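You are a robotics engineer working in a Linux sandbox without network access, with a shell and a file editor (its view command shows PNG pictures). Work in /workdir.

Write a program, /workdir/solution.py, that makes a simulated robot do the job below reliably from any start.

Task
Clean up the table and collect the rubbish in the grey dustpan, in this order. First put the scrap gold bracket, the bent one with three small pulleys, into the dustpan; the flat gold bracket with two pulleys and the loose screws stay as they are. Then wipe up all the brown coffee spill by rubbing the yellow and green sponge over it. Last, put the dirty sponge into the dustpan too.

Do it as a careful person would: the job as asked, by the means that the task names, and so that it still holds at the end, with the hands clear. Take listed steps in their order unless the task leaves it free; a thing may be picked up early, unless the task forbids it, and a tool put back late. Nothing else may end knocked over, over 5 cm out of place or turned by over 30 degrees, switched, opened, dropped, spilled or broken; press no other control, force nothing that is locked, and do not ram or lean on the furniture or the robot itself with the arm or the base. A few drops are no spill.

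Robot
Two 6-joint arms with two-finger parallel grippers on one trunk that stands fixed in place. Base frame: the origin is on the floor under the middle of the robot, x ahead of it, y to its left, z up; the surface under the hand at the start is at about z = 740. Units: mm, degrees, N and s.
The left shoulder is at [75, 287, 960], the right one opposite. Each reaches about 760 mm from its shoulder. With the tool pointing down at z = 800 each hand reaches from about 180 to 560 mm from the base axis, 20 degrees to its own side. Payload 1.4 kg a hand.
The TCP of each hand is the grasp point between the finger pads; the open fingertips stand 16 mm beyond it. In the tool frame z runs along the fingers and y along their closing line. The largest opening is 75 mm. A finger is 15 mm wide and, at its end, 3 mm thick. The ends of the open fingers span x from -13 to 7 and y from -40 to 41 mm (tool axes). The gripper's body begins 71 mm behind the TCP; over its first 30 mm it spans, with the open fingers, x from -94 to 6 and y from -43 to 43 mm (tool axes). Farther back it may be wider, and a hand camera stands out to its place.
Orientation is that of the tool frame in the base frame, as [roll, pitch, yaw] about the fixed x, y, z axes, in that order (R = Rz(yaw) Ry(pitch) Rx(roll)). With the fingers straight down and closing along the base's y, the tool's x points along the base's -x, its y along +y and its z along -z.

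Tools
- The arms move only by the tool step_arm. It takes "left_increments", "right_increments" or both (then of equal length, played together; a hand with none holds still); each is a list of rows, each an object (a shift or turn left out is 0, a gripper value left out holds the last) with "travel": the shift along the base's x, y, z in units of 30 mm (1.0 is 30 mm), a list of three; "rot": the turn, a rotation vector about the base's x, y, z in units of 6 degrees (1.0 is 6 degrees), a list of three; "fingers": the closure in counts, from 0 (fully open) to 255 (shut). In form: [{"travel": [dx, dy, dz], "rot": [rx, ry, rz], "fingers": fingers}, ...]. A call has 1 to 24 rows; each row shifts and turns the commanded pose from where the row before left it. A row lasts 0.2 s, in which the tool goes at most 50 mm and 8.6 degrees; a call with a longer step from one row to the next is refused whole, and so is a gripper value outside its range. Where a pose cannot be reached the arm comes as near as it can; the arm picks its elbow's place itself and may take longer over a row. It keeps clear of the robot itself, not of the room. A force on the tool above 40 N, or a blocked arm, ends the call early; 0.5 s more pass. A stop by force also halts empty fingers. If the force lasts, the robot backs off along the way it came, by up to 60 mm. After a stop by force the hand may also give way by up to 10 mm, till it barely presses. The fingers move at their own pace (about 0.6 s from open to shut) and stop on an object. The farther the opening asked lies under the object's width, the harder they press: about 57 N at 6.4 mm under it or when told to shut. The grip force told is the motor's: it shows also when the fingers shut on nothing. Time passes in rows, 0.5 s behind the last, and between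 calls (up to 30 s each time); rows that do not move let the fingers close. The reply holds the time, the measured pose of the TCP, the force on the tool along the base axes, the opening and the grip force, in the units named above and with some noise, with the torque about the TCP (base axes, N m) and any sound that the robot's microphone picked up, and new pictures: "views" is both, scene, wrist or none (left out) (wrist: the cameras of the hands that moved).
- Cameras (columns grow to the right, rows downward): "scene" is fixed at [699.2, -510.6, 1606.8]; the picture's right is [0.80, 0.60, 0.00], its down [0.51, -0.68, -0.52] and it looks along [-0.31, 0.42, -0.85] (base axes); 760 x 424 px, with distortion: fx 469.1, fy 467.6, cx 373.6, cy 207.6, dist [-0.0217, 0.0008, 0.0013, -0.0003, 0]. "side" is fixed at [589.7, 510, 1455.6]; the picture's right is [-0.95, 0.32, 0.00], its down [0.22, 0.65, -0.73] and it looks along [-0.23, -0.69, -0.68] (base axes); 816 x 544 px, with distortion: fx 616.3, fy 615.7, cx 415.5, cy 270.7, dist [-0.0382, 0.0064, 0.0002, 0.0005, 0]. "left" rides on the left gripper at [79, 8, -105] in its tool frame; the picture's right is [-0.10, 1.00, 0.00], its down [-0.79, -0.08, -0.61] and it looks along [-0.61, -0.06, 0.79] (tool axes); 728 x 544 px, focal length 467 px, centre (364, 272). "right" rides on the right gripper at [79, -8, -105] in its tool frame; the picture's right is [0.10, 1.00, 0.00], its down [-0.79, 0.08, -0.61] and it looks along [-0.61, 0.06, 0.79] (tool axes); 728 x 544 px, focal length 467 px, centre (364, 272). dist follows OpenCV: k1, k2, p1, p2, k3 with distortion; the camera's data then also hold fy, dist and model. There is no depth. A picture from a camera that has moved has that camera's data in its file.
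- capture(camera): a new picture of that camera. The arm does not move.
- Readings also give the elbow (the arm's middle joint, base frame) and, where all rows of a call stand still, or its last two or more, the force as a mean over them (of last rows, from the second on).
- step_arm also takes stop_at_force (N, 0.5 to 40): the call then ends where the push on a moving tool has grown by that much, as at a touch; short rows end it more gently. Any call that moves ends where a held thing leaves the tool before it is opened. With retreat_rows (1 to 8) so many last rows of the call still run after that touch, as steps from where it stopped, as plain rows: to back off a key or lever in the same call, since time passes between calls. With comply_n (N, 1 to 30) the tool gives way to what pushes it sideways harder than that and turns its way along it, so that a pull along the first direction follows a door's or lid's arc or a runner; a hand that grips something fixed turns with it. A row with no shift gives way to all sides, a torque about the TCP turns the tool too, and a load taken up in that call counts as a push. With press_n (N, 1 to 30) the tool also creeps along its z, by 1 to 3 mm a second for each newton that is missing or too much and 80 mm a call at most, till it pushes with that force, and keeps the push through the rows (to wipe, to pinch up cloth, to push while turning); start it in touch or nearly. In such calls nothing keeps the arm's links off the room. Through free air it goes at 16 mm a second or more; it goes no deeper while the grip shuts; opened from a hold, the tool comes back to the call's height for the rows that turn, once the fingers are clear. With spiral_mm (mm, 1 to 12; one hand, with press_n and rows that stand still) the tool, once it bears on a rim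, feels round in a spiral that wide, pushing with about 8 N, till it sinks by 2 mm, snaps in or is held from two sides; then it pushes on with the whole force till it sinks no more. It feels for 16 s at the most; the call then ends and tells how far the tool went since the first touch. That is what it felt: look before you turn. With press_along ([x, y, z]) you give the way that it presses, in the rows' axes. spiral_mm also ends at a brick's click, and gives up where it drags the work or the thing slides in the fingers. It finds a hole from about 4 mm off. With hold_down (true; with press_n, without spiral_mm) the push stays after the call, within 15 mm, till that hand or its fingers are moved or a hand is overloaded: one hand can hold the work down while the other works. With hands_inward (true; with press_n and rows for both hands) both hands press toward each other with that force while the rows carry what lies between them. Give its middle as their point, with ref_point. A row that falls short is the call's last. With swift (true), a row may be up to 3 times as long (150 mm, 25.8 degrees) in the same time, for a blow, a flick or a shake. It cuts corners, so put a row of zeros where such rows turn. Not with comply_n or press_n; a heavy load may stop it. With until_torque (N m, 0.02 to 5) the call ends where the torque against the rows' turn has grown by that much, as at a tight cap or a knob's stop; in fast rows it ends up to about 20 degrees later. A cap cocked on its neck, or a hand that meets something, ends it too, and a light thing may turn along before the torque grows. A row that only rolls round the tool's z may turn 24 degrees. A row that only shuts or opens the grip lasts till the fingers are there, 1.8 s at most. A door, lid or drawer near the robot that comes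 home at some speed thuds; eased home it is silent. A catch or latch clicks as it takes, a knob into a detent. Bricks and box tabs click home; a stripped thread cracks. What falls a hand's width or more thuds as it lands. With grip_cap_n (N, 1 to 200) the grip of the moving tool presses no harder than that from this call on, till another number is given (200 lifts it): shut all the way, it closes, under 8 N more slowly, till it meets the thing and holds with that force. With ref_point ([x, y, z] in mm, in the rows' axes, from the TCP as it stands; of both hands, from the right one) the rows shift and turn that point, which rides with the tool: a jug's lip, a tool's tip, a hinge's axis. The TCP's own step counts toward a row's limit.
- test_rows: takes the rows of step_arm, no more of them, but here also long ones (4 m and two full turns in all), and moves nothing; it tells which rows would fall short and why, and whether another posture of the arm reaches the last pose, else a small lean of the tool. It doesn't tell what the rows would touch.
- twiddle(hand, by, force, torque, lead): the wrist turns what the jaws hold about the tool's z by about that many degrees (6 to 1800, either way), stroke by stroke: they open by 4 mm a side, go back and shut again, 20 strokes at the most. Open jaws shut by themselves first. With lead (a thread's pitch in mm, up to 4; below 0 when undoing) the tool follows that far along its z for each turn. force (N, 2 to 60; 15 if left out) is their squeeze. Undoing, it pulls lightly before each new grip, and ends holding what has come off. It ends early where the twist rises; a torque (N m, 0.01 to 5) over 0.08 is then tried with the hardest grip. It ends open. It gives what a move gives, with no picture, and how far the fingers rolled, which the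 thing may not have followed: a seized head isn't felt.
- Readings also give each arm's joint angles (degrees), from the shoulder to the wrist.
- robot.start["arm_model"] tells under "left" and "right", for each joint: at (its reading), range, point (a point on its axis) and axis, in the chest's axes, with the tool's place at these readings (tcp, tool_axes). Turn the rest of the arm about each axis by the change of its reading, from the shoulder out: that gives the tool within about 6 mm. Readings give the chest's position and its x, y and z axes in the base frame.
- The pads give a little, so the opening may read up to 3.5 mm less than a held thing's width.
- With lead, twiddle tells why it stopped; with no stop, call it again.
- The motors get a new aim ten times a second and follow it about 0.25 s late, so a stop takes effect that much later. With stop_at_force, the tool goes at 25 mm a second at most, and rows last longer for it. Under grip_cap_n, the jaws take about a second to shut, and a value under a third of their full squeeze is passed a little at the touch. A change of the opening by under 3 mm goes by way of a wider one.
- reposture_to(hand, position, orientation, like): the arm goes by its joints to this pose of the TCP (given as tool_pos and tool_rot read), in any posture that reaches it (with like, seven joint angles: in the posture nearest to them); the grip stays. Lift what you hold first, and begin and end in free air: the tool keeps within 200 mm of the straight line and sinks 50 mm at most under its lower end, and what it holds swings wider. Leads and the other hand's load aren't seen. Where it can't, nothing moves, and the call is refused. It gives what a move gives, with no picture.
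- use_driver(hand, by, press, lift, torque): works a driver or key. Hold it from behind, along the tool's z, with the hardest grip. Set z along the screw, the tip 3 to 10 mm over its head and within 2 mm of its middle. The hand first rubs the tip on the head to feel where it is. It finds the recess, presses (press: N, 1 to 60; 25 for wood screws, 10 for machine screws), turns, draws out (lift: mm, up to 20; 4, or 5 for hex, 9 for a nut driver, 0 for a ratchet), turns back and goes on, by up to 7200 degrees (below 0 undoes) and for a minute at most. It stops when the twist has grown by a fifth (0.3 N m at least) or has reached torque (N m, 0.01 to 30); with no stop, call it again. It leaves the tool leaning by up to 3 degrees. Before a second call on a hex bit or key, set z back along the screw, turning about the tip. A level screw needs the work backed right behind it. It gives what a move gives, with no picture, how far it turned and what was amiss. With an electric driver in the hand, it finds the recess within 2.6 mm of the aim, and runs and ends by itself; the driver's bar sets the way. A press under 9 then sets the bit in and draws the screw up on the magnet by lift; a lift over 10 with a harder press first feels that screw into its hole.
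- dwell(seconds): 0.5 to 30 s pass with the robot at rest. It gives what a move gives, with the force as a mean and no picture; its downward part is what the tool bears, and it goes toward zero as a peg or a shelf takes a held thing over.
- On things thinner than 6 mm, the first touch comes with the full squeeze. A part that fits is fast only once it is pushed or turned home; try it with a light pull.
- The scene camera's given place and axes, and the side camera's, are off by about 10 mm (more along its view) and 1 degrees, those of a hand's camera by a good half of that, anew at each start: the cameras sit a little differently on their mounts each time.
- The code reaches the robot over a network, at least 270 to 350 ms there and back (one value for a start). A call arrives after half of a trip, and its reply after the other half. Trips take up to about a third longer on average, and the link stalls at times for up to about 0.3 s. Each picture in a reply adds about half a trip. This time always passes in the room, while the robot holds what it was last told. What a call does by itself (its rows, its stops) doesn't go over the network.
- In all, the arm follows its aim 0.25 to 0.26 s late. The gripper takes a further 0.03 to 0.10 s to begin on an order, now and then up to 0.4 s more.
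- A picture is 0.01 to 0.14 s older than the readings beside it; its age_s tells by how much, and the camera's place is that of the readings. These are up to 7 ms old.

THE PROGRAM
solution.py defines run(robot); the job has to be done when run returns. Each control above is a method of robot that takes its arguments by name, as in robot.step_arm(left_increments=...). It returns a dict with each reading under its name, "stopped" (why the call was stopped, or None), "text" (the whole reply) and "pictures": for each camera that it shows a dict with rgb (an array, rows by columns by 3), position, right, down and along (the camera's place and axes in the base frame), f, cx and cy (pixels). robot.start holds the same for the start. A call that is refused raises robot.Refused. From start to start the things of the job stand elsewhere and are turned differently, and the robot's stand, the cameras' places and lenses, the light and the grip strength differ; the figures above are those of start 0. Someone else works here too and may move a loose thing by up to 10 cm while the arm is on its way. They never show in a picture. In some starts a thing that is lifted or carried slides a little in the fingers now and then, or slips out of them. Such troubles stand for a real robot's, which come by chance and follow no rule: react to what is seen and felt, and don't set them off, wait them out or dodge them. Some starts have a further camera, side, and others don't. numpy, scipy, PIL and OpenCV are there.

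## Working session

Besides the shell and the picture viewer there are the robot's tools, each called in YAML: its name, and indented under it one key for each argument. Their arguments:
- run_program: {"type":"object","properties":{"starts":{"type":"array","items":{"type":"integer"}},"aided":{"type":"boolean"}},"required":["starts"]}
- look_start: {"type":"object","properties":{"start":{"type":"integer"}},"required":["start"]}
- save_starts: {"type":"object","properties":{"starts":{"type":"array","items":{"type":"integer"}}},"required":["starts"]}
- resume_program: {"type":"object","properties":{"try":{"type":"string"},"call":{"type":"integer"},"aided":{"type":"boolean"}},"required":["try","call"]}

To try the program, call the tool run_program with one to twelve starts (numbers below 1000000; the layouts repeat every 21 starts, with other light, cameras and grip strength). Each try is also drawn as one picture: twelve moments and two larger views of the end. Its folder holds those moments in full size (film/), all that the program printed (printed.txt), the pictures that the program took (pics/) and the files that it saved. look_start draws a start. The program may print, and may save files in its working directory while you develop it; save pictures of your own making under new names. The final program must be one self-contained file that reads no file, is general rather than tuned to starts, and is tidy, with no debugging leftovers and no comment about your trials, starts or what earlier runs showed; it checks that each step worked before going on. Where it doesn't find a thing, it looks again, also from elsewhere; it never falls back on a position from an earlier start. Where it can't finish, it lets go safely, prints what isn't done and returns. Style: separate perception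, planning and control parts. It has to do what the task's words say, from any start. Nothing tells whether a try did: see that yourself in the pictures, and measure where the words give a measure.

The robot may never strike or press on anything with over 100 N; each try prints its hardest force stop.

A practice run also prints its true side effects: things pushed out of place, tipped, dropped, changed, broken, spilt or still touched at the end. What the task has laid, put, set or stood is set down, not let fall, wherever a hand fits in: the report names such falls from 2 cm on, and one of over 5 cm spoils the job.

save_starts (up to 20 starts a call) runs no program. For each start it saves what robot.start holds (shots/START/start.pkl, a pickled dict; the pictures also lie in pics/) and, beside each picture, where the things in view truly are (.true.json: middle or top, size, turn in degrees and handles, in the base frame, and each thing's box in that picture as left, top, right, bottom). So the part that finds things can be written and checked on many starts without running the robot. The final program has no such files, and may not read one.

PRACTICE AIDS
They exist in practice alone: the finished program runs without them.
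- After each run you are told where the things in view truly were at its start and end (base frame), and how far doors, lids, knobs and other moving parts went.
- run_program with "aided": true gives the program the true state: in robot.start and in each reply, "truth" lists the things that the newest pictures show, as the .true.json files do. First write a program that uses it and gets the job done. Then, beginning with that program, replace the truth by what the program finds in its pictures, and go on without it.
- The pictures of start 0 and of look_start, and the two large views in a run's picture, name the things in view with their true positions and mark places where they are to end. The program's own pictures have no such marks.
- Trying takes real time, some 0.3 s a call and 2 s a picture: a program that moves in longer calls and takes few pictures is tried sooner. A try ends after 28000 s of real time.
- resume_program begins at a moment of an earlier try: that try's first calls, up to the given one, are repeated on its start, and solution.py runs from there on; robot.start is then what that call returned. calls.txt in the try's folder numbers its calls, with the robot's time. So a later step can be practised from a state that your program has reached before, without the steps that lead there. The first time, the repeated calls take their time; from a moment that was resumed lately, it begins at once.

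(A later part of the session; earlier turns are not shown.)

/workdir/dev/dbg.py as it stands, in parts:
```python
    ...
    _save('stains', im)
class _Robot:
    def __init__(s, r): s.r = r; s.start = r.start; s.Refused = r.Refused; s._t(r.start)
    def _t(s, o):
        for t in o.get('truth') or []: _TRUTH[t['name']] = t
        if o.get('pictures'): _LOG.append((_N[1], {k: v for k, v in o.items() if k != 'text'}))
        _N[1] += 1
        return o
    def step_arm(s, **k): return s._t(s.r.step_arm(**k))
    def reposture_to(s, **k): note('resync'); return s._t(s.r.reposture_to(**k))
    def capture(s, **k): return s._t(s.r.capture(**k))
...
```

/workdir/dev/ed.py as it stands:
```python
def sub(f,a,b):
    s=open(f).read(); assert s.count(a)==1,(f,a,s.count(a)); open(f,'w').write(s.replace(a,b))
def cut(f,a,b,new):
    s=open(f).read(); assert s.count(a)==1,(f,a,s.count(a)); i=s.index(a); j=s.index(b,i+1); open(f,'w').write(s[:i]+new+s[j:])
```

```bash
cd /workdir/dev; sed -n 1,300p p3.py
```

```text
# --------------------------------------------------------------------------------------------------
# Control
# --------------------------------------------------------------------------------------------------

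class Trouble(Exception):
    """A step went wrong in a way that another attempt may mend."""


class Arm:
    """One arm's readings, the pose that it was last told, and its simple moves."""

    def __init__(self, robot, side):
        self.robot, self.side, self.reply = robot, side, robot.start
        joints = robot.start["arm_model"][side]["point"]
        self.reach = Reach(at_height(joints[0], joints[1][2]) + robot.start["chest position"])
        self.command = self.reading
        self.eye = HandEye(self._shot())
        self.grasp = None

    def read(self, name):
        return np.asarray(self.reply[f"{self.side}_{name}"], float)

    @property
    def reading(self):
        return Pose(self.read("tool_pos"), turn("xyz", self.read("tool_rot")))

    @property
    def pose(self):
        return self.eye.corrected(self.reading)

    @property
    def aim(self):
        return self.eye.corrected(self.command)

    @property
    def opening(self):
        return float(self.read("width"))

    def feels_load(self):
        return self.opening > 3 and self.read("grip_force") > 2.5

    def sees_load(self):
        view = self.look()
        between = self.pose.to_base(combinations([-25, 35], [-15, 15], [0, 25]))
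        share = np.mean((view.gold() | view.green())[view.silhouette(between) > 0])
        check(self.grasp.kind.name, None, f"held {share:.2f} w {self.opening}", view, self)  #D
        return share > 0.05 and self.read("grip_force") > 2.5

    def parts(self):
        """Convex parts that enclose the arm and its hand."""
        cube = combinations(*[[-45, 45]] * 3)
        hand = [self.pose.to_base(part) for part in hand_parts(self.opening)]
        elbow, wrist = self.read("elbow"), self.pose.to_base(WRIST - WRIST_LINK * UP)
        return hand + [np.vstack([elbow + cube, end + cube]) for end in (self.reach.base, wrist)]

    def _shot(self):
        return Shot(self.reply["pictures"][self.side], self.reading, self.opening)

    def _settle(self):
        """Makes the pose that is read the commanded one, as is needed after a call that fell short."""
        self.command = self.reading
        with suppress(self.robot.Refused):
            self.reply = self.robot.reposture_to(
                hand=self.side, position=self.read("tool_pos").tolist(),
                orientation=self.read("tool_rot").tolist(), like=self.read("joint angles").tolist())

    def _send(self, rows, **options):
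        """Plays rows and tells whether all of them were carried out."""
        try:
            self.reply = self.robot.step_arm(**{f"{self.side}_increments": rows}, **options)
            stopped = self.reply["stopped"]
        except self.robot.Refused as refusal:
            stopped = str(refusal)
        trace(self, rows, options)  #D
        if not stopped and "out of reach" not in self.reply["text"]:
            return True
        self._settle()
        # The robot reports a loss also when a thing merely settles between the fingers.
        if stopped and ("left the tool" not in stopped or self.grasp and not self.feels_load()):
            raise Trouble(f"the {self.side} arm was stopped: {stopped}")
        return False

    def follow(self, poses, stride=35.0, opening=None):
        """Goes through the poses and tells whether it got to the last."""
        fingers = {} if opening is None else {"fingers": closure(opening)}
        steps = plan_rows(self.command, [self.eye.as_read(pose) for pose in poses], stride)
        for first in range(0, len(steps), ROWS_PER_CALL):
            rows = []
            for step in steps[first:first + ROWS_PER_CALL]:
                shift, rotation = self.command.way_to(step)
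                rows.append({"travel": (shift / 30).tolist(), "rot": (rotation / 6).tolist(),
                             **fingers})
                self.command = step
            if not self._send(rows):
                return False
        return True

    def nudge(self, shift, stride=12.0):
        return self.follow([self.aim.shifted(shift)], stride)

    def set_fingers(self, opening):
        self._send([{"fingers": closure(opening)}] + [{}] * 3, grip_cap_n=GRIP_FORCE)

    def shoot(self):
        self._send([{}], views="wrist")
        return self._shot()

    def look(self):
        return self.eye.view(self.shoot())

    def travel(self, goal, terrain, opening=None):
        """Goes to a pose, or to as near over it as is safe, and arrives there from above."""
        body = hand_points(max(self.opening, opening or 0))
        if self.grasp:
            body = np.vstack([body, self.grasp.load()])
        for _ in range(3):
            if self.follow(plan_travel(self.reach, self.aim, goal, body, terrain), opening=opening):
                break
        if apart(self.pose.position, goal.position) > 30:
            raise Trouble(f"the {self.side} arm did not get where it was sent")

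    def lower(self, goal, direction):
        """Feels its way down a line through the goal until the hand rests; gives its height over it."""
        slope, lost = direction / -direction[2], 0.0
        height = self.pose.position[2] - goal.position[2]
        for _ in range(30):
            step = np.clip(height / 3, 6, 15)
            astray = (goal.position - height * slope - self.pose.position) * (height > 10)
            if not self.nudge(step * slope + 0.7 * astray * LEVEL, stride=8.0) and not self.grasp:
                raise Trouble(f"the {self.side} arm is at the end of its reach")
            before, height = height, self.pose.position[2] - goal.position[2]
            lost = lost + step - (before - height) if before - height < step / 2 else 0.0
            lag = self.pose.position[2] - self.aim.position[2]
            if lost > 7 and lag > np.interp(height, [8, 20], [11, 26]):
                self.nudge((3 - lost) * slope)
                return height
            if height < -25:
                break
        raise Trouble(f"the {self.side} hand did not meet the bench")

    def rise(self, height):
        """Lifts the hand by a little, however much the joints stick."""
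        z = self.pose.position[2] + height
        self.nudge((z - self.aim.position[2]) * UP)
        for _ in range(6):
            missing = z - self.pose.position[2]
            if missing < 1.5:
                break
            self.nudge(max(missing, 4.0) * UP)

    def withdraw(self):
        """Backs the open hand out along its fingers, or lifts what it holds."""
        for _ in range(3):
            if self.pose.position[2] > TABLE_Z + 70:
                break
            lag = max(self.pose.position[2] - self.aim.position[2], 0)
            lifted = self.aim.shifted((lag + (28 if self.grasp else 8)) * UP)
            way = [lifted, lifted.drawn_back(25 if self.grasp else 55)]
            if self.follow([self.reach.drawn_in(pose) for pose in way], stride=14.0):
                break

    def let_go(self):
        opening, self.grasp = self.grasp.opening, None
        self.set_fingers(opening)
        self.withdraw()


def closure(opening):
    return int(round(255 * np.clip(1 - opening / FULL_OPENING, 0, 1)))


class Cleanup:
    """The job, step by step, with what is known of the bench."""

    def __init__(self, robot):
        self.robot = robot
        self.arms = [Arm(robot, side) for side in ("left", "right")]
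        self.camera_shifts = {name: np.zeros(3) for name in ("side", "scene")
                              if name in robot.start["pictures"]}
        self.clutter = np.zeros(BENCH.shape, bool)
        self.pan = None
        self.spills = {}
        self.dirt = None
        self.things = {}
        self.failed_grasps = []
        self.wiped = False

    # ---- Looking and getting about

    def other(self, arm):
        return self.arms[1 - self.arms.index(arm)]

    def arm_near(self, place):
        return min(self.arms, key=lambda arm: apart(arm.reach.base, place))

    def terrain(self, without=None, with_handle=True):
        things = [thing for kind, thing in self.things.items() if kind is not without]
        return Terrain(self.pan, self.clutter, things, with_handle)

    def rest(self, arm):
        pose = plan_rest(arm.reach)
        if np.linalg.norm(arm.pose.position - pose.position) > 30:
            arm.travel(pose, self.terrain(), None if arm.grasp else FULL_OPENING)

    def send(self, arm, pose, opening=None):
        if not self.other(arm).grasp:
            self.rest(self.other(arm))
        arm.travel(pose, self.terrain(), opening)

    def shoot(self, arm, place, distance, aside=0.0, rolls=(0,)):
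        pose = plan_look(arm.reach, arm.eye.mount, place, distance, aside, rolls)
        self.send(arm, pose, FULL_OPENING)
        return arm.shoot()

    def look_at(self, arm, place, distance=250.0):
        return arm.eye.view(self.shoot(arm, place, distance, rolls=(0, -45, 45, -80, 80)))

    def fixed_view(self, name):
        picture = self.robot.capture(camera=name)["pictures"][name]
        view = View(picture, self.camera_shifts[name] + picture["position"], picture_axes(picture))
        view.hide([part for arm in self.arms for part in arm.parts()], 2)
        return view

    def fixed_views(self):
        return map(self.fixed_view, self.camera_shifts)

    def clear_views(self):
        """The fixed cameras' views with both arms out of the way."""
        for arm in self.arms:
            self.rest(arm)
        return list(self.fixed_views())

    def searching_views(self):
        """Ever more laborious looks: by the fixed cameras, then by the hands from many places."""
        yield from self.fixed_views()
        yield from self.clear_views()
        for arm in self.arms[::-1]:
            for x, share in ((420, 0.1), (420, 1.0), (600, 1.2), (620, 0.3)):
                if not arm.grasp:
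                    yield self.look_at(arm, np.array([x, share * arm.reach.base[1], TABLE_Z]), 420)

    def search(self, find):
        return (found for view in self.searching_views() for found in find(view))

    def recognise(self, kind, view, lenience=0.0):
        return [thing for thing in kind.find(view) if thing.size[1] > kind.least_width - lenience]

    def map_clutter(self, view, thing=None):
        parts = self.pan.parts()
        parts += [1.3 * spill.outline - 0.3 * spill.centre for spill in self.spills.values()]
        if thing:
            parts.append(replace(thing, size=np.add(thing.size, [6, 4, 0])).points())
        clutter, seen = find_clutter(view, parts)
        near = seen & (apart(BENCH.xy, view.origin) < 1.7 * (view.origin[2] - TABLE_Z))
        self.clutter[near] = clutter[near]

    def note_pan(self, views):
        """Takes the dustpan's place from these views; what lies in it goes along."""
        pans = [pan for view in views for pan in find_dustpans(view)]
        if pans:
            alike = [pan.origin for pan in pans if pan.stands_like(pans[0])]
            before, self.pan = self.pan, replace(pans[0], origin=np.mean(alike, axis=0))
            for thing in self.things.values():
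                if before.holds(thing.centre):
                    thing.centre = self.pan.to_base(before.to_own(thing.centre))
        check("pan", self.pan)  #D

    def pan_is_in_place(self):
        """Tells whether the dustpan is seen where it stood; if not, it is looked for anew."""
        if any(pan.stands_like(self.pan)
               for view in self.fixed_views() for pan in find_dustpans(view, self.pan)):
            return True
        print("PAN DOUBT"); note("PAN DOUBT")  #D
        self.note_pan(self.clear_views())
        return False

    def survey(self):
        """Finds the dustpan and the spill, and makes all the cameras agree on the spill's place."""
        self.pan = next(self.search(find_dustpans), None)
        spill = next(self.search(find_spills), None)
        if self.pan is None or spill is None:
            raise Trouble(f"the {'dustpan' if spill else 'spill'} was not found")
        for arm in self.arms:
            looks = ((370, 0.3), (370, -0.3), (290, 0.0), (220, 0.0))
            shots = [self.shoot(arm, spill.centre, distance, aside) for distance, aside in looks]
            arm.eye.seat_camera(shots)
            spill = self.spills[arm] = arm.eye.level(shots)
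            note("spill", arm.side, spill and spill.centre)  #D
            if spill is None:
                raise Trouble(f"the {arm.side} hand's camera did not see all of the spill")
        self.dirt = spill.outline - spill.centre
        views = self.clear_views()
        for view, shift in zip(views, self.camera_shifts.values()):
            for seen in find_spills(view):
                if seen.whole and apart(seen.centre, spill.centre) < 90:
                    shift += spill.centre - seen.centre
                    view.origin += spill.centre - seen.centre
        self.note_pan(views)

    # ---- Picking up and setting down
```

```bash
cd /workdir/dev; sed -n 301,600p p3.py
```

```text
    def best_grasp(self, arm, kind, thing, plan_uses):
        grasps = plan_grasps(arm.reach, kind, thing, self.terrain(without=kind), self.failed_grasps)
        return choose_grasp(grasps, lambda grasp: plan_uses(arm, grasp))

    def examine(self, arm, kind, place, lenience=0.0):
        """Looks closely at a thing and at what lies round it."""
        for _ in range(3):
            view = self.look_at(arm, place)
            thing = nearest(self.recognise(kind, view, lenience), place)
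            if thing is None:
                return None
            if thing.whole and apart(thing.centre, place) < 45:
                break
            place = thing.centre
        self.map_clutter(view, thing)
        self.things[kind] = thing
        check(kind.name, thing, "examine", view)  #D
        return thing

    def locate(self, kind, arm=None):
        """Finds a thing and measures it with the given hand's camera, or with the nearer hand's."""
        for rough in self.search(lambda view: self.recognise(kind, view, lenience=3.0)):
            check(kind.name, rough, "rough")  #D
            looker = arm or self.arm_near(rough.centre)
            thing = self.examine(looker, kind, rough.centre)
            if thing:
                return looker, thing
        raise Trouble(f"the {kind.name} was not found")

    def offset_seen(self, arm, grasp):
        """How far the thing lies from the grasp: along the finger pads, across them, and in yaw."""
        view = arm.look()
        things = [thing for thing in grasp.kind.find(view, grasp.thing.yaw)
                  if apart(thing.centre, grasp.thing.centre) < 40]
        check(grasp.kind.name, things[0] if things else None, "servo", view)  #D
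        if not things:
            return None
        closing = grasp.pose.rotation[:, 1] * LEVEL
        offset = (things[0].centre - grasp.thing.centre) * LEVEL
        across = closing * (offset @ closing) / (closing @ closing)
        note("offset", offset - across, across, skew(things[0].yaw, grasp.thing.yaw))  #D
        return offset - across, across, skew(things[0].yaw, grasp.thing.yaw)

    def take_aim(self, arm, grasp):
        """Hovers over a thing and corrects the grasp by where it appears between the fingers."""
        hover = grasp.thing.size[2] + HOVER_CLEARANCE
        self.send(arm, grasp.pose.drawn_back(hover + 22), grasp.opening)
        arm.follow([grasp.pose.drawn_back(hover)], stride=12.0)
        offset = self.offset_seen(arm, grasp)
        if offset is None or np.linalg.norm(offset[1]) > 22 or abs(offset[2]) > 15:
            raise Trouble(f"the {grasp.kind.name} is no longer where it was seen")
        along, across, yaw = offset
        return grasp.moved(grasp.thing.centre + along / 2 + across, grasp.thing.yaw + yaw)

    def straddle(self, arm, grasp):
        """Sets the open fingertips on the bench on both sides of a thing; gives the thing."""
        kind, hover = grasp.kind, grasp.thing.size[2] + HOVER_CLEARANCE
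        for attempt in range(3):
            if attempt:
                arm.withdraw()
                arm.follow([grasp.pose.drawn_back(hover + rise) for rise in (10, -10)], stride=12.0)
            height = arm.lower(grasp.pose.shifted(-kind.tip_height * UP), grasp.pose.rotation[:, 2])
            note("touch", height, arm.eye.sag)  #D
            if height + arm.eye.sag > 17:
                raise Trouble(f"the fingers met something on their way down to the {kind.name}")
            arm.eye.sag += height
            along, across, _ = self.offset_seen(arm, grasp) or np.zeros((3, 3))
            grasp = grasp.moved(grasp.thing.centre + along + across, grasp.thing.yaw)
            if np.linalg.norm(along) < 10:
                break
        return grasp.thing

    def pick_up(self, arm, grasp):
        show_grasp(self, arm, grasp)  #D
        kind, thing = grasp.kind, self.straddle(arm, self.take_aim(arm, grasp))
        if kind.tip_height > 2:
            arm.rise(kind.tip_height)
        arm.set_fingers(grasp.squeezed)
        closing = arm.pose.rotation[:, 1]
        centre = thing.centre + closing * (closing @ (arm.pose.position - thing.centre)) * LEVEL
        arm.grasp = replace(grasp, pose=arm.pose, thing=replace(thing, centre=centre))
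        if not arm.feels_load():
            arm.let_go()
            raise Trouble(f"the fingers missed the {kind.name}")
        self.things.pop(kind, None)
        arm.withdraw()
        self.check_load(arm)

    def check_load(self, arm):
        if not arm.sees_load():
            name = arm.grasp.kind.name
            if arm.feels_load():
                self.put_back(arm)
            else:
                arm.let_go()
            raise Trouble(f"the {name} is not in the hand")

    def carry(self, arm, plan_uses):
        """Brings the held thing over the best place for it."""
        spots = plan_uses(arm, arm.grasp)
        if not spots:
            self.put_back(arm)
            raise Trouble("no free place is within reach")
        show_grasp(self, arm, spots[0])  #D
        self.send(arm, spots[0].pose)
        self.check_load(arm)
        return spots[0]

    def set_down(self, arm, spot):
        height = arm.lower(spot.pose, -UP)
        note("set down", height)  #D
        if height > 25:
            raise Trouble(f"the {spot.kind.name} met something on its way down")
        self.things[spot.kind] = spot.thing
        arm.rise(3.0)
        arm.let_go()

    def put_back(self, arm):
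        self.send(arm, arm.grasp.pose)
        self.set_down(arm, arm.grasp)

    # ---- What can be done with a grasp

    def spots_in_pan(self, arm, grasp):
        places = pan_places(self.pan, grasp.kind)
        return plan_set_downs(arm.reach, grasp, places, self.terrain(without=grasp.kind))

    def spots_to_pass_on(self, arm, grasp):
        """Free places between the arms, where the other hand can take the thing."""
        terrain = self.terrain(without=grasp.kind)
        offsets = combinations([0, -30], [0, -25, 25], [0]) if self.wiped else \
            combinations([-50, 0, 50], [-150, -110, 110, 150], [0])
        spots = plan_set_downs(arm.reach, grasp, self.spills[arm].centre + offsets, terrain)
        spots = [replace(spot, cost=spot.cost + taking.cost) for spot in spots
                 for taking in plan_grasps(self.other(arm).reach, spot.kind, spot.thing, terrain)[:1]]
        return sorted(spots, key=lambda spot: spot.cost)

    def wipes(self, arm, grasp):
        dirt = self.spills[arm].centre + self.dirt
        return plan_wipes(arm.reach, grasp, dirt, self.terrain(without=SPONGE),
                          self.terrain(without=SPONGE, with_handle=False))

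    def take(self, kind, plan_uses):
        """Gets a thing into a hand that can make the given use of it, by way of the bench if need be."""
        holder = next((arm for arm in self.arms if arm.grasp), None)
        for _ in range(3):
            if holder and plan_uses(holder, holder.grasp):
                return holder
            if holder:
                self.set_down(holder, self.carry(holder, self.spots_to_pass_on))
            looker, thing = self.locate(kind, holder and self.other(holder))
            self.pan_is_in_place()
            for uses in (plan_uses, self.spots_to_pass_on):
                options = [(arm, self.best_grasp(arm, kind, thing, uses)) for arm in self.arms]
                options = [(arm, grasp) for arm, grasp in options if grasp]
                if options:
                    break
            else:
                raise Trouble(f"the {kind.name} is out of reach")
            holder, grasp = min(options, key=lambda pair: pair[1].cost)
            if holder is not looker:
                thing = self.examine(holder, kind, thing.centre) or thing
                grasp = self.best_grasp(holder, kind, thing, uses) or grasp
            try:
                self.pick_up(holder, grasp)
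            except Trouble:
                self.failed_grasps.append(grasp.pose)
                raise
        raise Trouble(f"no way was found to hold the {kind.name}")

    # ---- The steps of the job

    def lies_in_pan(self, kind):
        self.pan_is_in_place()
        place = self.things[kind].centre
        thing = self.examine(self.arm_near(place), kind, place, lenience=5.0)
        return thing is not None and self.pan.holds(thing.centre)

    def put_in_pan(self, kind):
        arm = self.take(kind, self.spots_in_pan)
        spot = self.carry(arm, self.spots_in_pan)
        if not self.pan_is_in_place():
            spot = self.carry(arm, self.spots_in_pan)
        self.set_down(arm, spot)
        if not self.lies_in_pan(kind):
            raise Trouble(f"the {kind.name} is not seen in the dustpan")

    def rub(self, arm, ends, rounds=3):
        """Rubs from stroke end to stroke end, aiming beyond each by what the hand fell short of it."""
        self.send(arm, ends[0])
        self.check_load(arm)
        height = arm.lower(ends[0], -UP)
        note("rub touch", height)  #D
        if abs(height) > 14:
            self.put_back(arm)
            raise Trouble("the sponge has shifted in the fingers")
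        leads = np.tile((height - WIPE_DEPTH) * UP, (len(ends.position), 1))
        for stroke in range(1, rounds * len(leads) + 1):
            index = stroke % len(leads)
            arm.follow([ends[index].shifted(leads[index])], stride=20.0)
            leads[index] += 0.9 * (ends[index].position - arm.pose.position) * LEVEL
            leads[index, :2] = leads[index, :2].clip(-28, 28)
            note("stroke", index, arm.pose.position - ends[index].position)  #D
        arm.withdraw()

    def stains(self, arm):
        """What a hand's camera still finds of the spill, counted from the spill's middle."""
        spill = self.spills[arm]
        for aside in (0.0, 0.35, -0.35):
            view = arm.eye.view(self.shoot(arm, spill.centre, 260, aside))
            view.hide(self.pan.parts() + self.other(arm).parts(), 8)
            stains, in_sight = find_stains(view, spill)
            show_stains(view, spill, stains, in_sight)  #D
            if len(stains) >= 4:
                return stains - spill.centre
            if in_sight > 0.97:
                break
        return np.empty((0, 3))

    def wipe(self):
        arm = self.take(SPONGE, self.wipes)
        wipe = self.wipes(arm, arm.grasp)[0]
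        note("wipe", wipe.cost, wipe.stroke_ends.position, arm.reach.posture(wipe.stroke_ends[0]))  #D
        self.rub(arm, wipe.stroke_ends)
        self.wiped = True
        spill = self.spills[arm]
        aside = spill.centre + [0, np.copysign(150, arm.reach.base[1]), 0]
        terrain = self.terrain()
        self.carry(arm, lambda arm, grasp: plan_set_downs(arm.reach, grasp, aside[None], terrain))
        stains = self.stains(self.other(arm))
        if len(stains):
            self.dirt = flat_hull(stains)
            raise Trouble("some coffee is left on the table")

    def recover(self):
        """Frees the hands after trouble; what is still held stays held."""
        for arm in self.arms:
            if arm.grasp and not arm.feels_load():
                lifted = arm.pose.position[2] > arm.grasp.pose.position[2] + 15
                if not (lifted and arm.sees_load()):
                    arm.let_go()
            arm.withdraw()
            if not arm.grasp:
                arm.eye.sag = 0.0

    def persist(self, step):
        """Tries a step until it works; gives the last trouble if it never does."""
        trouble = None
        for _ in range(ATTEMPTS):
            try:
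                if trouble:
                    self.recover()
                step()
                return None
            except Trouble as new_trouble:
                trouble = new_trouble
                print("TROUBLE", trouble); note("TROUBLE", trouble)  #D
        return trouble

    def clear_hands(self):
        for arm in self.arms:
            if arm.grasp:
                self.put_back(arm)
            self.rest(arm)

    def run(self):
        steps = [("survey the bench", self.survey),
                 ("put the bent bracket into the dustpan", lambda: self.put_in_pan(BRACKET)),
                 ("wipe up the coffee", self.wipe),
                 ("put the sponge into the dustpan", lambda: self.put_in_pan(SPONGE))]
        for index, (_, step) in enumerate(steps):
            trouble = self.persist(step)
            if trouble:
                print(f"Not done: {'; '.join(name for name, _ in steps[index:])} ({trouble}).")
                break
        else:
            print("Done: the bracket and the sponge lie in the dustpan and the coffee is wiped up.")
        final_look(self)  #D
        trouble = self.persist(self.clear_hands)
        if trouble:
            print(f"Not done: clear the hands ({trouble}).")


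def run(robot):
    Cleanup(robot).run()
```

run_program:
  starts: [43,44,46,47,48,49]

```text
start 43: the program crashed; ended at 45 s after 23 calls; force stops 0; side effects: dust sponge was laid on the spill, not wiped over it; picture: runs/014_start43/film.png
truly, at the start (base frame, mm): three pulley bracket middle [673.0, -182.0, 753.0], turned 127.0 degrees; dustpan middle [424.0, -361.0, 772.0], turned 92.0 degrees; sponge middle [360.0, 229.0, 756.0]; dial cord pulley middle [620.0, 122.0, 749.0], turned to -0.0 degrees (shut 0.0, open 360.0); two pulley bracket middle [630.0, 110.0, 746.0], turned -90.0 degrees
truly, at the end (base frame, mm): three pulley bracket middle [673.0, -182.0, 753.0], turned 127.0 degrees; dustpan middle [424.0, -361.0, 772.0], turned 92.0 degrees; sponge middle [360.0, 229.0, 756.0]; cross screwdriver middle [605.0, 360.0, 755.0], turned -82.0 degrees; sorting tray middle [628.0, -335.0, 750.0], turned -90.0 degrees
truly, parts that move: dial cord pulley turns from 0 (shut) to 360 (open) degrees: -0 at the start, -0 to -0 on the way, -0 at the end; dial cord pulley turns from 0 (shut) to 360 (open) degrees: -0 at the start, -0 to -0 on the way, -0 at the end; dial cord pulley turns from 0 (shut) to 360 (open) degrees: -0 at the start, -0 to -0 on the way, -0 at the end; dial cord pulley turns from 0 (shut) to 360 (open) degrees: -0 at the start, -0 to -0 on the way, -0 at the end
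Traceback (most recent call last):
  File "solution.py", line 1526, in run
    try: _run(_Robot(robot))
         ~~~~^^^^^^^^^^^^^^^
  File "solution.py", line 1459, in run
    Cleanup(robot).run()
    ~~~~~~~~~~~~~~~~~~^^
  File "solution.py", line 1446, in run
    trouble = self.persist(step)
  File "solution.py", line 1427, in persist
    step()
    ~~~~^^
  File "solution.py", line 1171, in survey
    self.note_pan(views)
    ~~~~~~~~~~~~~^^^^^^^
  File "solution.py", line 1139, in note_pan
    check("pan", self.pan)  #D
    ~~~~~^^^^^^^^^^^^^^^^^
  File "solution.py", line 1488, in check
    note('check', name, tag, thing and (thing.centre, round(float(thing.yaw)), np.array(getattr(thing, 'size', 0)), bool(getattr(thing, 'whole', 1))), *e)
                                        ^^^^^^^^^^^^
AttributeError: 'Dustpan' object has no attribute 'centre'

start 44: the program crashed; ended at 47 s after 23 calls; force stops 0; side effects: dust sponge was laid on the spill, not wiped over it; picture: runs/014_start44/film.png
truly, at the start (base frame, mm): three pulley bracket middle [571.0, -28.0, 753.0], turned -148.0 degrees; dustpan middle [421.0, -310.0, 772.0], turned -91.0 degrees; sponge middle [461.0, 239.0, 756.0]; dial cord pulley middle [569.0, -19.0, 756.0], turned to -0.0 degrees (shut 0.0, open 360.0); dial cord pulley middle [576.0, -26.0, 747.0], turned to -0.0 degrees (shut 0.0, open 360.0); dial cord pulley middle [620.0, 122.0, 749.0], turned to -0.0 degrees (shut 0.0, open 360.0); dial cord pulley middle [590.0, -18.0, 744.0], turned to 0.0 degrees (shut 0.0, open 360.0); two pulley bracket middle [630.0, 110.0, 746.0], turned -90.0 degrees; 13 mm flat washer middle [623.0, 29.0, 740.0], turned -39.0 degrees; dial pointer carriage middle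 [638.0, 79.0, 747.0], turned -86.0 degrees; dial cord pulley middle [650.0, 101.0, 749.0], turned to -0.0 degrees (shut 0.0, open 360.0); 12.8 mm crowned washer middle [661.0, 48.0, 740.0], turned -73.0 degrees; snapped dial cord middle [647.0, -46.0, 751.0]; 12.8 mm crowned washer middle [664.0, -4.0, 740.0], turned -56.0 degrees
truly, at the end (base frame, mm): three pulley bracket middle [571.0, -28.0, 753.0], turned -148.0 degrees; dustpan middle [421.0, -310.0, 772.0], turned -91.0 degrees; sponge middle [461.0, 239.0, 756.0]; cross screwdriver middle [605.0, 360.0, 755.0], turned -82.0 degrees; parts scale tare button middle [414.0, 645.0, 759.0], slid to -0.0 (shut 0.0, open 2.0); sorting tray middle [628.0, -335.0, 750.0], turned -90.0 degrees
truly, parts that move: dial cord pulley turns from 0 (shut) to 360 (open) degrees: -0 at the start, -0 to -0 on the way, -0 at the end; dial cord pulley turns from 0 (shut) to 360 (open) degrees: -0 at the start, -0 to -0 on the way, -0 at the end; dial cord pulley turns from 0 (shut) to 360 (open) degrees: -0 at the start, -0 to -0 on the way, -0 at the end; dial cord pulley turns from 0 (shut) to 360 (open) degrees: 0 at the start, 0 to 0 on the way, 0 at the end; dial cord pulley turns from 0 (shut) to 360 (open) degrees: -0 at the start, -0 to -0 on the way, -0 at the end; dial cord pulley turns from 0 (shut) to 360 (open) degrees: -0 at the start, -0 to -0 on the way, -0 at the end; parts scale tare button slides from 0 (shut) to 2 (open) mm: -0 at the start, -0 to -0 on the way, -0 at the end
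Traceback (most recent call last):
  File "solution.py", line 1526, in run
    try: _run(_Robot(robot))
         ~~~~^^^^^^^^^^^^^^^
  File "solution.py", line 1459, in run
    Cleanup(robot).run()
    ~~~~~~~~~~~~~~~~~~^^
  File "solution.py", line 1446, in run
    trouble = self.persist(step)
  File "solution.py", line 1427, in persist
    step()
    ~~~~^^
  File "solution.py", line 1171, in survey
    self.note_pan(views)
    ~~~~~~~~~~~~~^^^^^^^
  File "solution.py", line 1139, in note_pan
    check("pan", self.pan)  #D
    ~~~~~^^^^^^^^^^^^^^^^^
  File "solution.py", line 1488, in check
    note('check', name, tag, thing and (thing.centre, round(float(thing.yaw)), np.array(getattr(thing, 'size', 0)), bool(getattr(thing, 'whole', 1))), *e)
                                        ^^^^^^^^^^^^
AttributeError: 'Dustpan' object has no attribute 'centre'

start 46: the program crashed; ended at 45 s after 23 calls; force stops 0; side effects: dust sponge was laid on the spill, not wiped over it; picture: runs/014_start46/film.png
truly, at the start (base frame, mm): three pulley bracket middle [671.0, -167.0, 753.0], turned 95.0 degrees; dustpan middle [425.0, -386.0, 772.0], turned 91.0 degrees; sponge middle [406.0, 97.0, 756.0]; 5 mm pan head screw middle [592.0, -11.0, 742.0], turned 93.0 degrees; 7 mm pan head screw middle [592.0, -23.0, 742.0], turned -39.0 degrees; sorting tray middle [628.0, -385.0, 750.0], turned -90.0 degrees; 5 mm pan head screw middle [599.0, -10.0, 742.0], turned 68.0 degrees; 7 mm pan head screw middle [598.0, -22.0, 742.0], turned -36.0 degrees; 8 mm pan head screw middle [606.0, 3.0, 746.0], turned 52.0 degrees; snapped dial cord middle [647.0, -96.0, 751.0]; 12.2 mm crowned washer middle [607.0, 2.0, 743.0], turned -19.0 degrees; 5 mm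 pan head screw middle [620.0, -55.0, 742.0], turned 107.0 degrees; 5 mm pan head screw middle [603.0, -19.0, 742.0], turned 174.0 degrees; 7 mm pan head screw middle [604.0, -14.0, 742.0], turned 114.0 degrees; 5 mm pan head screw middle [604.0, -26.0, 742.0], turned 119.0 degrees; split washer middle [629.0, -66.0, 740.0], turned -28.0 degrees
truly, at the end (base frame, mm): three pulley bracket middle [671.0, -167.0, 753.0], turned 95.0 degrees; dustpan middle [425.0, -386.0, 772.0], turned 91.0 degrees; sponge middle [406.0, 97.0, 756.0]; cross screwdriver middle [605.0, 310.0, 755.0], turned -82.0 degrees; sorting tray middle [628.0, -385.0, 750.0], turned -90.0 degrees; parts scale middle [500.0, 650.0, 749.0], turned -90.0 degrees
truly, parts that move: dial cord pulley turns from 0 (shut) to 360 (open) degrees: -0 at the start, -0 to -0 on the way, -0 at the end; dial cord pulley turns from 0 (shut) to 360 (open) degrees: -0 at the start, -0 to -0 on the way, -0 at the end; dial cord pulley turns from 0 (shut) to 360 (open) degrees: -0 at the start, -0 to -0 on the way, -0 at the end
Traceback (most recent call last):
  File "solution.py", line 1526, in run
    try: _run(_Robot(robot))
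         ~~~~^^^^^^^^^^^^^^^
  File "solution.py", line 1459, in run
    Cleanup(robot).run()
    ~~~~~~~~~~~~~~~~~~^^
  File "solution.py", line 1446, in run
    trouble = self.persist(step)
  File "solution.py", line 1427, in persist
    step()
    ~~~~^^
  File "solution.py", line 1171, in survey
    self.note_pan(views)
    ~~~~~~~~~~~~~^^^^^^^
  File "solution.py", line 1139, in note_pan
    check("pan", self.pan)  #D
    ~~~~~^^^^^^^^^^^^^^^^^
  File "solution.py", line 1488, in check
    note('check', name, tag, thing and (thing.centre, round(float(thing.yaw)), np.array(getattr(thing, 'size', 0)), bool(getattr(thing, 'whole', 1))), *e)
                                        ^^^^^^^^^^^^
AttributeError: 'Dustpan' object has no attribute 'centre'

start 47: the program crashed; ended at 46 s after 23 calls; force stops 0; side effects: dust sponge was laid on the spill, not wiped over it; picture: runs/014_start47/film.png
truly, at the start (base frame, mm): three pulley bracket middle [639.0, -215.0, 753.0], turned 104.0 degrees; dustpan middle [395.0, -282.0, 772.0], turned -90.0 degrees; sponge middle [344.0, 88.0, 756.0]; snapped dial cord middle [597.0, -96.0, 751.0]; sorting tray middle [578.0, -385.0, 750.0], turned -90.0 degrees; dial cord pulley middle [648.0, -216.0, 756.0], turned to -0.0 degrees (shut 0.0, open 360.0); dial cord pulley middle [570.0, 72.0, 749.0], turned to -0.0 degrees (shut 0.0, open 360.0); dial cord pulley middle [643.0, -236.0, 744.0], turned to 0.0 degrees (shut 0.0, open 360.0); dial cord spring middle [614.0, -77.0, 742.0], turned -19.0 degrees; two pulley bracket middle [580.0, 60.0, 746.0], turned -90.0 degrees; 12.8 mm crowned washer middle [614.0, -54.0, 740.0], turned -56.0 degrees; dial pointer carriage middle [588.0, 29.0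, 747.0], turned -86.0 degrees; snapped dial cord middle [650.0, -98.0, 748.0]; dial cord pulley middle [599.0, 51.0, 749.0], turned to -0.0 degrees (shut 0.0, open 360.0); 12.8 mm crowned washer middle [611.0, -2.0, 740.0], turned -73.0 degrees; 12.4 mm flat washer middle [633.0, -7.0, 740.0], turned -90.0 degrees
truly, at the end (base frame, mm): three pulley bracket middle [639.0, -215.0, 753.0], turned 104.0 degrees; dustpan middle [395.0, -282.0, 772.0], turned -90.0 degrees; sponge middle [344.0, 88.0, 756.0]; cross screwdriver middle [555.0, 310.0, 755.0], turned -82.0 degrees; parts scale tare button middle [364.0, 595.0, 759.0], slid to -0.0 (shut 0.0, open 2.0); sorting tray middle [578.0, -385.0, 750.0], turned -90.0 degrees; pliers middle [622.0, 353.0, 748.0], turned 105.0 degrees; parts scale middle [450.0, 650.0, 749.0], turned -90.0 degrees; dial cord pulley middle [643.0, -236.0, 744.0], turned to 0.0 degrees (shut 0.0, open 360.0); dial cord pulley middle [648.0, -216.0, 756.0], turned to -0.0 degrees (shut 0.0, open 360.0); receiver band knob middle [688.0, 296.0, 790.0], turned to 0.0 degrees (shut 0.0, open 120.0); dial cord pulley middle [570.0, 72.0, 749.0], turned to -0.0 degrees (shut 0.0, open 360.0); snapped dial cord middle [597.0, -96.0, 751.0]
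truly, parts that move: dial cord pulley turns from 0 (shut) to 360 (open) degrees: -0 at the start, -0 to -0 on the way, -0 at the end; dial cord pulley turns from 0 (shut) to 360 (open) degrees: -0 at the start, -0 to -0 on the way, -0 at the end; dial cord pulley turns from 0 (shut) to 360 (open) degrees: 0 at the start, 0 to 0 on the way, 0 at the end; dial cord pulley turns from 0 (shut) to 360 (open) degrees: -0 at the start, -0 to -0 on the way, -0 at the end; dial cord pulley turns from 0 (shut) to 360 (open) degrees: -0 at the start, -0 to -0 on the way, -0 at the end; parts scale tare button slides from 0 (shut) to 2 (open) mm: -0 at the start, -0 to -0 on the way, -0 at the end; receiver band knob turns from 0 (shut) to 120 (open) degrees: 0 at the start, 0 to 0 on the way, 0 at the end
Traceback (most recent call last):
  File "solution.py", line 1526, in run
    try: _run(_Robot(robot))
         ~~~~^^^^^^^^^^^^^^^
  File "solution.py", line 1459, in run
    Cleanup(robot).run()
    ~~~~~~~~~~~~~~~~~~^^
  File "solution.py", line 1446, in run
    trouble = self.persist(step)
  File "solution.py", line 1427, in persist
    step()
    ~~~~^^
  File "solution.py", line 1171, in survey
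    self.note_pan(views)
    ~~~~~~~~~~~~~^^^^^^^
  File "solution.py", line 1139, in note_pan
    check("pan", self.pan)  #D
    ~~~~~^^^^^^^^^^^^^^^^^
  File "solution.py", line 1488, in check
    note('check', name, tag, thing and (thing.centre, round(float(thing.yaw)), np.array(getattr(thing, 'size', 0)), bool(getattr(thing, 'whole', 1))), *e)
                                        ^^^^^^^^^^^^
AttributeError: 'Dustpan' object has no attribute 'centre'

start 48: the program crashed; ended at 46 s after 23 calls; force stops 0; side effects: dust sponge was laid on the spill, not wiped over it; picture: runs/014_start48/film.png
truly, at the start (base frame, mm): three pulley bracket middle [610.0, -187.0, 753.0], turned 60.0 degrees; dustpan middle [395.0, -282.0, 772.0], turned -90.0 degrees; sponge middle [354.0, 248.0, 756.0]; dial cord pulley middle [570.0, 72.0, 749.0], turned to -0.0 degrees (shut 0.0, open 360.0); two pulley bracket middle [580.0, 60.0, 746.0], turned -90.0 degrees; dial cord pulley middle [598.0, -205.0, 744.0], turned to 0.0 degrees (shut 0.0, open 360.0); snapped dial cord middle [597.0, -96.0, 751.0]; dial pointer carriage middle [588.0, 29.0, 747.0], turned -86.0 degrees; dial cord pulley middle [606.0, -191.0, 747.0], turned to -0.0 degrees (shut 0.0, open 360.0); dial cord pulley middle [616.0, -194.0, 756.0], turned to -0.0 degrees (shut 0.0, open 360.0); dial cord pulley middle [599.0, 51.0, 749.0], turned to -0.0 degrees (shut 0.0, open 360.0); dial cord spring middle [614.0, -77.0, 742.0], turned -19.0 degrees; 12.8 mm crowned washer middle [611.0, -2.0, 740.0], turned -73.0 degrees; 12.8 mm crowned washer middle [614.0, -54.0, 740.0], turned -56.0 degrees; sorting tray middle [578.0, -385.0, 750.0], turned -90.0 degrees; 12.4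 mm flat washer middle [633.0, -7.0, 740.0], turned -90.0 degrees
truly, at the end (base frame, mm): three pulley bracket middle [610.0, -187.0, 753.0], turned 60.0 degrees; dustpan middle [395.0, -282.0, 772.0], turned -90.0 degrees; sponge middle [354.0, 248.0, 756.0]; cross screwdriver middle [555.0, 310.0, 755.0], turned -82.0 degrees; parts scale tare button middle [364.0, 595.0, 759.0], slid to -0.0 (shut 0.0, open 2.0); sorting tray middle [578.0, -385.0, 750.0], turned -90.0 degrees; dial cord pulley middle [598.0, -205.0, 744.0], turned to 0.0 degrees (shut 0.0, open 360.0); pliers middle [622.0, 353.0, 748.0], turned 105.0 degrees; receiver power button middle [652.0, 405.0, 790.0], slid to -0.0 (shut 0.0, open 2.0); dial cord pulley middle [606.0, -191.0, 747.0], turned to -0.0 degrees (shut 0.0, open 360.0); dial cord pulley middle [616.0, -194.0, 756.0], turned to -0.0 degrees (shut 0.0, open 360.0); parts scale middle [450.0, 650.0, 749.0], turned -90.0 degrees; receiver band knob middle [688.0, 296.0, 790.0], turned to 0.0 degrees (shut 0.0, open 120.0); dial cord pulley middle [570.0, 72.0, 749.0], turned to -0.0 degrees (shut 0.0, open 360.0); snapped dial cord middle [597.0, -96.0, 751.0]
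truly, parts that move: dial cord pulley turns from 0 (shut) to 360 (open) degrees: -0 at the start, -0 to -0 on the way, -0 at the end; dial cord pulley turns from 0 (shut) to 360 (open) degrees: 0 at the start, 0 to 0 on the way, 0 at the end; dial cord pulley turns from 0 (shut) to 360 (open) degrees: -0 at the start, -0 to -0 on the way, -0 at the end; dial cord pulley turns from 0 (shut) to 360 (open) degrees: -0 at the start, -0 to -0 on the way, -0 at the end; dial cord pulley turns from 0 (shut) to 360 (open) degrees: -0 at the start, -0 to -0 on the way, -0 at the end; dial cord pulley turns from 0 (shut) to 360 (open) degrees: -0 at the start, -0 to -0 on the way, -0 at the end; parts scale tare button slides from 0 (shut) to 2 (open) mm: -0 at the start, -0 to -0 on the way, -0 at the end; receiver power button slides from 0 (shut) to 2 (open) mm: -0 at the start, -0 to -0 on the way, -0 at the end
Traceback (most recent call last):
  File "solution.py", line 1526, in run
    try: _run(_Robot(robot))
         ~~~~^^^^^^^^^^^^^^^
  File "solution.py", line 1459, in run
    Cleanup(robot).run()
    ~~~~~~~~~~~~~~~~~~^^
  File "solution.py", line 1446, in run
    trouble = self.persist(step)
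  File "solution.py", line 1427, in persist
    step()
    ~~~~^^
  File "solution.py", line 1171, in survey
    self.note_pan(views)
    ~~~~~~~~~~~~~^^^^^^^
  File "solution.py", line 1139, in note_pan
    check("pan", self.pan)  #D
    ~~~~~^^^^^^^^^^^^^^^^^
  File "solution.py", line 1488, in check
    note('check', name, tag, thing and (thing.centre, round(float(thing.yaw)), np.array(getattr(thing, 'size', 0)), bool(getattr(thing, 'whole', 1))), *e)
                                        ^^^^^^^^^^^^
AttributeError: 'Dustpan' object has no attribute 'centre'

start 49: the program crashed; ended at 48 s after 23 calls; force stops 0; side effects: dust sponge was laid on the spill, not wiped over it; picture: runs/014_start49/film.png
truly, at the start (base frame, mm): three pulley bracket middle [573.0, -140.0, 753.0], turned 130.0 degrees; dustpan middle [395.0, -232.0, 772.0], turned -90.0 degrees; sponge middle [343.0, 256.0, 756.0]; 7 mm pan head screw middle [549.0, 53.0, 742.0], turned 179.0 degrees; 8 mm pan head screw middle [556.0, 53.0, 746.0], turned 52.0 degrees; dial cord pulley middle [570.0, 122.0, 749.0], turned to -0.0 degrees (shut 0.0, open 360.0); 12.2 mm crowned washer middle [557.0, 52.0, 743.0], turned -19.0 degrees; two pulley bracket middle [580.0, 110.0, 746.0], turned -90.0 degrees; dial cord pulley middle [581.0, -137.0, 756.0], turned to -0.0 degrees (shut 0.0, open 360.0); dial pointer carriage middle [588.0, 79.0, 747.0], turned -86.0 degrees; 13 mm flat washer middle [573.0, 29.0, 740.0], turned -39.0 degrees; dial cord pulley middle [600.0, 101.0, 749.0], turned to -0.0 degrees (shut 0.0, open 360.0); dial cord pulley middle [586.0, -158.0, 744.0], turned to 0.0 degrees (shut 0.0, open 360.0); 12.8 mm crowned washer middle [611.0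, 48.0, 740.0], turned -73.0 degrees; snapped dial cord middle [597.0, -46.0, 751.0]; sorting tray middle [578.0, -335.0, 750.0], turned -90.0 degrees
truly, at the end (base frame, mm): three pulley bracket middle [573.0, -140.0, 753.0], turned 130.0 degrees; dustpan middle [395.0, -232.0, 772.0], turned -90.0 degrees; sponge middle [343.0, 256.0, 756.0]; cross screwdriver middle [555.0, 360.0, 755.0], turned -82.0 degrees; sorting tray middle [578.0, -335.0, 750.0], turned -90.0 degrees; parts scale tare button middle [364.0, 645.0, 759.0], slid to -0.0 (shut 0.0, open 2.0); dial cord pulley middle [576.0, -145.0, 747.0], turned to -0.0 degrees (shut 0.0, open 360.0); dial cord pulley middle [581.0, -137.0, 756.0], turned to -0.0 degrees (shut 0.0, open 360.0); dial cord pulley middle [570.0, 122.0, 749.0], turned to -0.0 degrees (shut 0.0, open 360.0); dial cord pulley middle [586.0, -158.0, 744.0], turned to 0.0 degrees (shut 0.0, open 360.0); pliers middle [622.0, 403.0, 748.0], turned 105.0 degrees; receiver power button middle [652.0, 455.0, 790.0], slid to -0.0 (shut 0.0, open 2.0); two pulley bracket middle [580.0, 110.0, 746.0], turned -90.0 degrees; receiver band knob middle [688.0, 346.0, 790.0], turned to 0.0 degrees (shut 0.0, open 120.0); 5 mm pan head screw middle [554.0, 59.0, 742.0], turned -162.0 degrees; dial cord pulley middle [600.0, 101.0, 749.0], turned to -0.0 degrees (shut 0.0, open 360.0)
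truly, parts that move: dial cord pulley turns from 0 (shut) to 360 (open) degrees: -0 at the start, -0 to -0 on the way, -0 at the end; dial cord pulley turns from 0 (shut) to 360 (open) degrees: -0 at the start, -0 to -0 on the way, -0 at the end; dial cord pulley turns from 0 (shut) to 360 (open) degrees: -0 at the start, -0 to -0 on the way, -0 at the end; dial cord pulley turns from 0 (shut) to 360 (open) degrees: 0 at the start, 0 to 0 on the way, 0 at the end; dial cord pulley turns from 0 (shut) to 360 (open) degrees: -0 at the start, -0 to -0 on the way, -0 at the end; parts scale tare button slides from 0 (shut) to 2 (open) mm: -0 at the start, -0 to -0 on the way, -0 at the end; dial cord pulley turns from 0 (shut) to 360 (open) degrees: -0 at the start, -0 to -0 on the way, -0 at the end; receiver power button slides from 0 (shut) to 2 (open) mm: -0 at the start, -0 to -0 on the way, -0 at the end
Traceback (most recent call last):
  File "solution.py", line 1526, in run
    try: _run(_Robot(robot))
         ~~~~^^^^^^^^^^^^^^^
  File "solution.py", line 1459, in run
    Cleanup(robot).run()
    ~~~~~~~~~~~~~~~~~~^^
  File "solution.py", line 1446, in run
    trouble = self.persist(step)
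  File "solution.py", line 1427, in persist
    step()
    ~~~~^^
  File "solution.py", line 1171, in survey
    self.note_pan(views)
    ~~~~~~~~~~~~~^^^^^^^
  File "solution.py", line 1139, in note_pan
    check("pan", self.pan)  #D
    ~~~~~^^^^^^^^^^^^^^^^^
  File "solution.py", line 1488, in check
    note('check', name, tag, thing and (thing.centre, round(float(thing.yaw)), np.array(getattr(thing, 'size', 0)), bool(getattr(thing, 'whole', 1))), *e)
                                        ^^^^^^^^^^^^
AttributeError: 'Dustpan' object has no attribute 'centre'
```

```bash
cd /workdir/dev; cat mock.py | cut -c1-220 | tail -50; cat lib.py | head -30
```

```text
            P=t.points(); draw(P,(170,155,60) if k=='S' else (150,135,70))
            if k=='S': draw(P[1::2],(35,80,50))
        if n in s.cmd:
            for sd in(-1,1): draw(s.pose[n].to_base(finger_points(s.w[n],sd)),(30,30,30))
        c['rgb']=im; return c
    def reply(s,views=(),stopped=None,text=''):
        o={'stopped':stopped,'text':text,'pictures':{n:s.render(n) for n in views}}
        for h,p in s.pose.items():
            o.update({h+'_tool_pos':p.position.tolist(),h+'_tool_rot':Rotation.from_matrix(p.rotation).as_euler('xyz',degrees=True).tolist(),h+'_width':s.w[h],h+'_grip_force':10. if h in s.held or s.ask[h]==0 else 0.,h+'
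        return o
    def capture(s,camera): s.n+=1; return {'pictures':{camera:s.render(camera)}}
    def reposture_to(s,hand,position,orientation,like): s.cmd[hand]=Pose(np.array(position),turn('xyz',orientation)); return s.reply()
    def once(s,e):
        if e in s.ev: s.ev.remove(e); return True
    def drop(s,h):
        k=s.held.pop(h)[0]; t=s.T[k]; s.fall=getattr(s,'fall',{}); s.fall[k]=int(t.centre[2]-740-t.size[2]/2); t.centre[2]=740+t.size[2]/2; s.w[h]=s.ask[h]
    def step_arm(s,views=None,grip_cap_n=None,**k):
        (key,rows),=k.items(); h=key.split('_')[0]; s.n+=1; assert 1<=len(rows)<=24; assert s.n<2500
        for r in rows:
            d,w=np.array(r.get('travel',[0,0,0]))*30,np.array(r.get('rot',[0,0,0]))*6.
            assert np.linalg.norm(d)<=50 and np.linalg.norm(w)<=8.6
            c=Pose(s.cmd[h].position+d,turn_by(w)@s.cmd[h].rotation)
            if s.reach[h].slack(c)<-10: print('  oor',h,c.position,s.reach[h].posture(c)); return s.reply(text='out of reach')
            s.cmd[h]=c; p=c.shifted(UP*np.clip(s.pose[h].position[2]-c.position[2],-6,6)); body=hand_points(s.w[h])
            if h in s.held: body=np.vstack([body,s.held[h][2]])
            P=p.to_base(body); p=s.pose[h]=p.shifted(UP*max(0,740-P[:,2].min())); P=p.to_base(hand_points(s.w[h]))
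            if (s.pan.heights(P)-4>P[:,2]-740).any(): s.hits+=1
            if 'fingers' in r:
                assert isinstance(r['fingers'],int); a=s.ask[h]=75*(1-r['fingers']/255)
                if h in s.held and a>s.w[h]+8: s.drop(h)
                if h not in s.held:
                    for n,t in s.T.items():
                        if np.linalg.norm(t.centre-p.position)<28 and a<40 and a<s.w[h]-8: s.held[h]=(n,p.to_tool(t.centre),p.to_tool(t.points()),heading(t.yaw)@p.rotation)
                    s.w[h]=max(a,24) if h in s.held else a
            for n,t in s.T.items():
                if h not in s.held and np.linalg.norm(t.centre-p.position)<75 and s.once('move'+n): t.centre[:2]+=[-60,-20] if n=='B' else [20,80]; t.yaw+=20
            if h in s.held:
                n,cen,_,ax=s.held[h]; t=s.T[n]; t.centre=p.position+p.rotation@cen; ax=p.rotation@ax; t.yaw=np.degrees(np.arctan2(ax[1],ax[0]))
                low=t.centre[2]<759
                if n=='S' and low and np.linalg.norm(d[:2])>3: s.dirt=s.dirt[(t.inside(s.dirt)<(40 if 'film' in s.ev else 4))]; s.rubbed=1
                if not low and getattr(s,'rubbed',0) and t.centre[2]>790: s.once('film')
                if n=='B' and t.centre[2]>800 and s.once('movePan'): s.pan.origin[:2]+=[10,-80]
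                if (t.centre[2]>790 and s.once('slip'+n)) or (n=='S' and low and len(s.dirt)<300 and s.once('slipW')) or (n=='S' and s.pan.holds(t.centre) and s.once('slipP')) or (n=='B' and s.pan.holds(t.centre) and s.o
                    s.drop(h); s.cmd[h]=p; return s.reply(stopped='the held thing left the tool')
        return s.reply([h] if views else ())
for a in sys.argv[1:]:
    i,_,ev=a.partition(':'); m=Mock(int(i),ev.split(',')); t0=time.time(); print('==',a)
    try: run(m)
    except Exception: traceback.print_exc(limit=-3)
    print('  calls',m.n,'dirt',len(m.dirt),{k:m.pan.to_own(t.centre)[:2] for k,t in m.T.items()}.__repr__().replace('array',''),'fall',getattr(m,'fall',0),'panhits',m.hits,'unused',m.ev-{''},'%.0fs'%(time.time()-t0))
def note(*a): pass
exec(''.join(open(f'/workdir/dev/p{i}.py').read() for i in range(4)))
from mont import load,mont
import pickle,glob,time
np.set_printoptions(precision=1,suppress=True,linewidth=200)
def loadlog(run):
    L=pickle.load(open(f'/workdir/runs/{run}/log.pkl','rb'))
    for _,o in L:
        for c in o['pictures'].values(): c['rgb']=cv2.imdecode(c['rgb'],1)
    return L
def shot(o,h): return Shot(o['pictures'][h],Pose(np.array(o[h+'_tool_pos']),turn('xyz',o[h+'_tool_rot'])),o[h+'_width'])
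```

```bash
cd /workdir/dev; head -12 mock.py | cut -c1-250
python - <<'E'
from ed import *
sub('dbg.py',"thing and (thing.centre, round","thing and (getattr(thing, 'centre', getattr(thing, 'origin', 0)), round")
sub('dbg.py',"class _Robot:","""def _safe(f):
    def g(*a, **k):
        try: f(*a, **k)
        except Exception as e: print('hook', f.__name__, repr(e))
    return g
trace, check, show_grasp, show_stains = map(_safe, (trace, check, show_grasp, show_stains))
class _Robot:""")
E
```

```text
"""python mock.py START[:event,event] ... ; events: slipB slipS slipW slipP moveB moveS movePan noside nosponge film"""
import sys,os,time,traceback,numpy as np,cv2
from mont import load
from pan import truthof
src=''.join(l for i in range(4) for l in open(f'/workdir/dev/p{i}.py') if not l.rstrip().endswith('#D') or 'print(' in l)
import types; S=types.ModuleType('S'); sys.modules['S']=S; S.note=lambda *a:None; open('/tmp/S.py','w').write(src); exec(compile(src,'/tmp/S.py','exec'),S.__dict__)
from S import *
np.set_printoptions(precision=0,suppress=True)
class Mock:
    class Refused(Exception): pass
    def __init__(s,i,ev):
        st=s.st=load(i); s.ev=set(ev); s.n=0; s.hits=0; s.rng=np.random.default_rng(i)
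```

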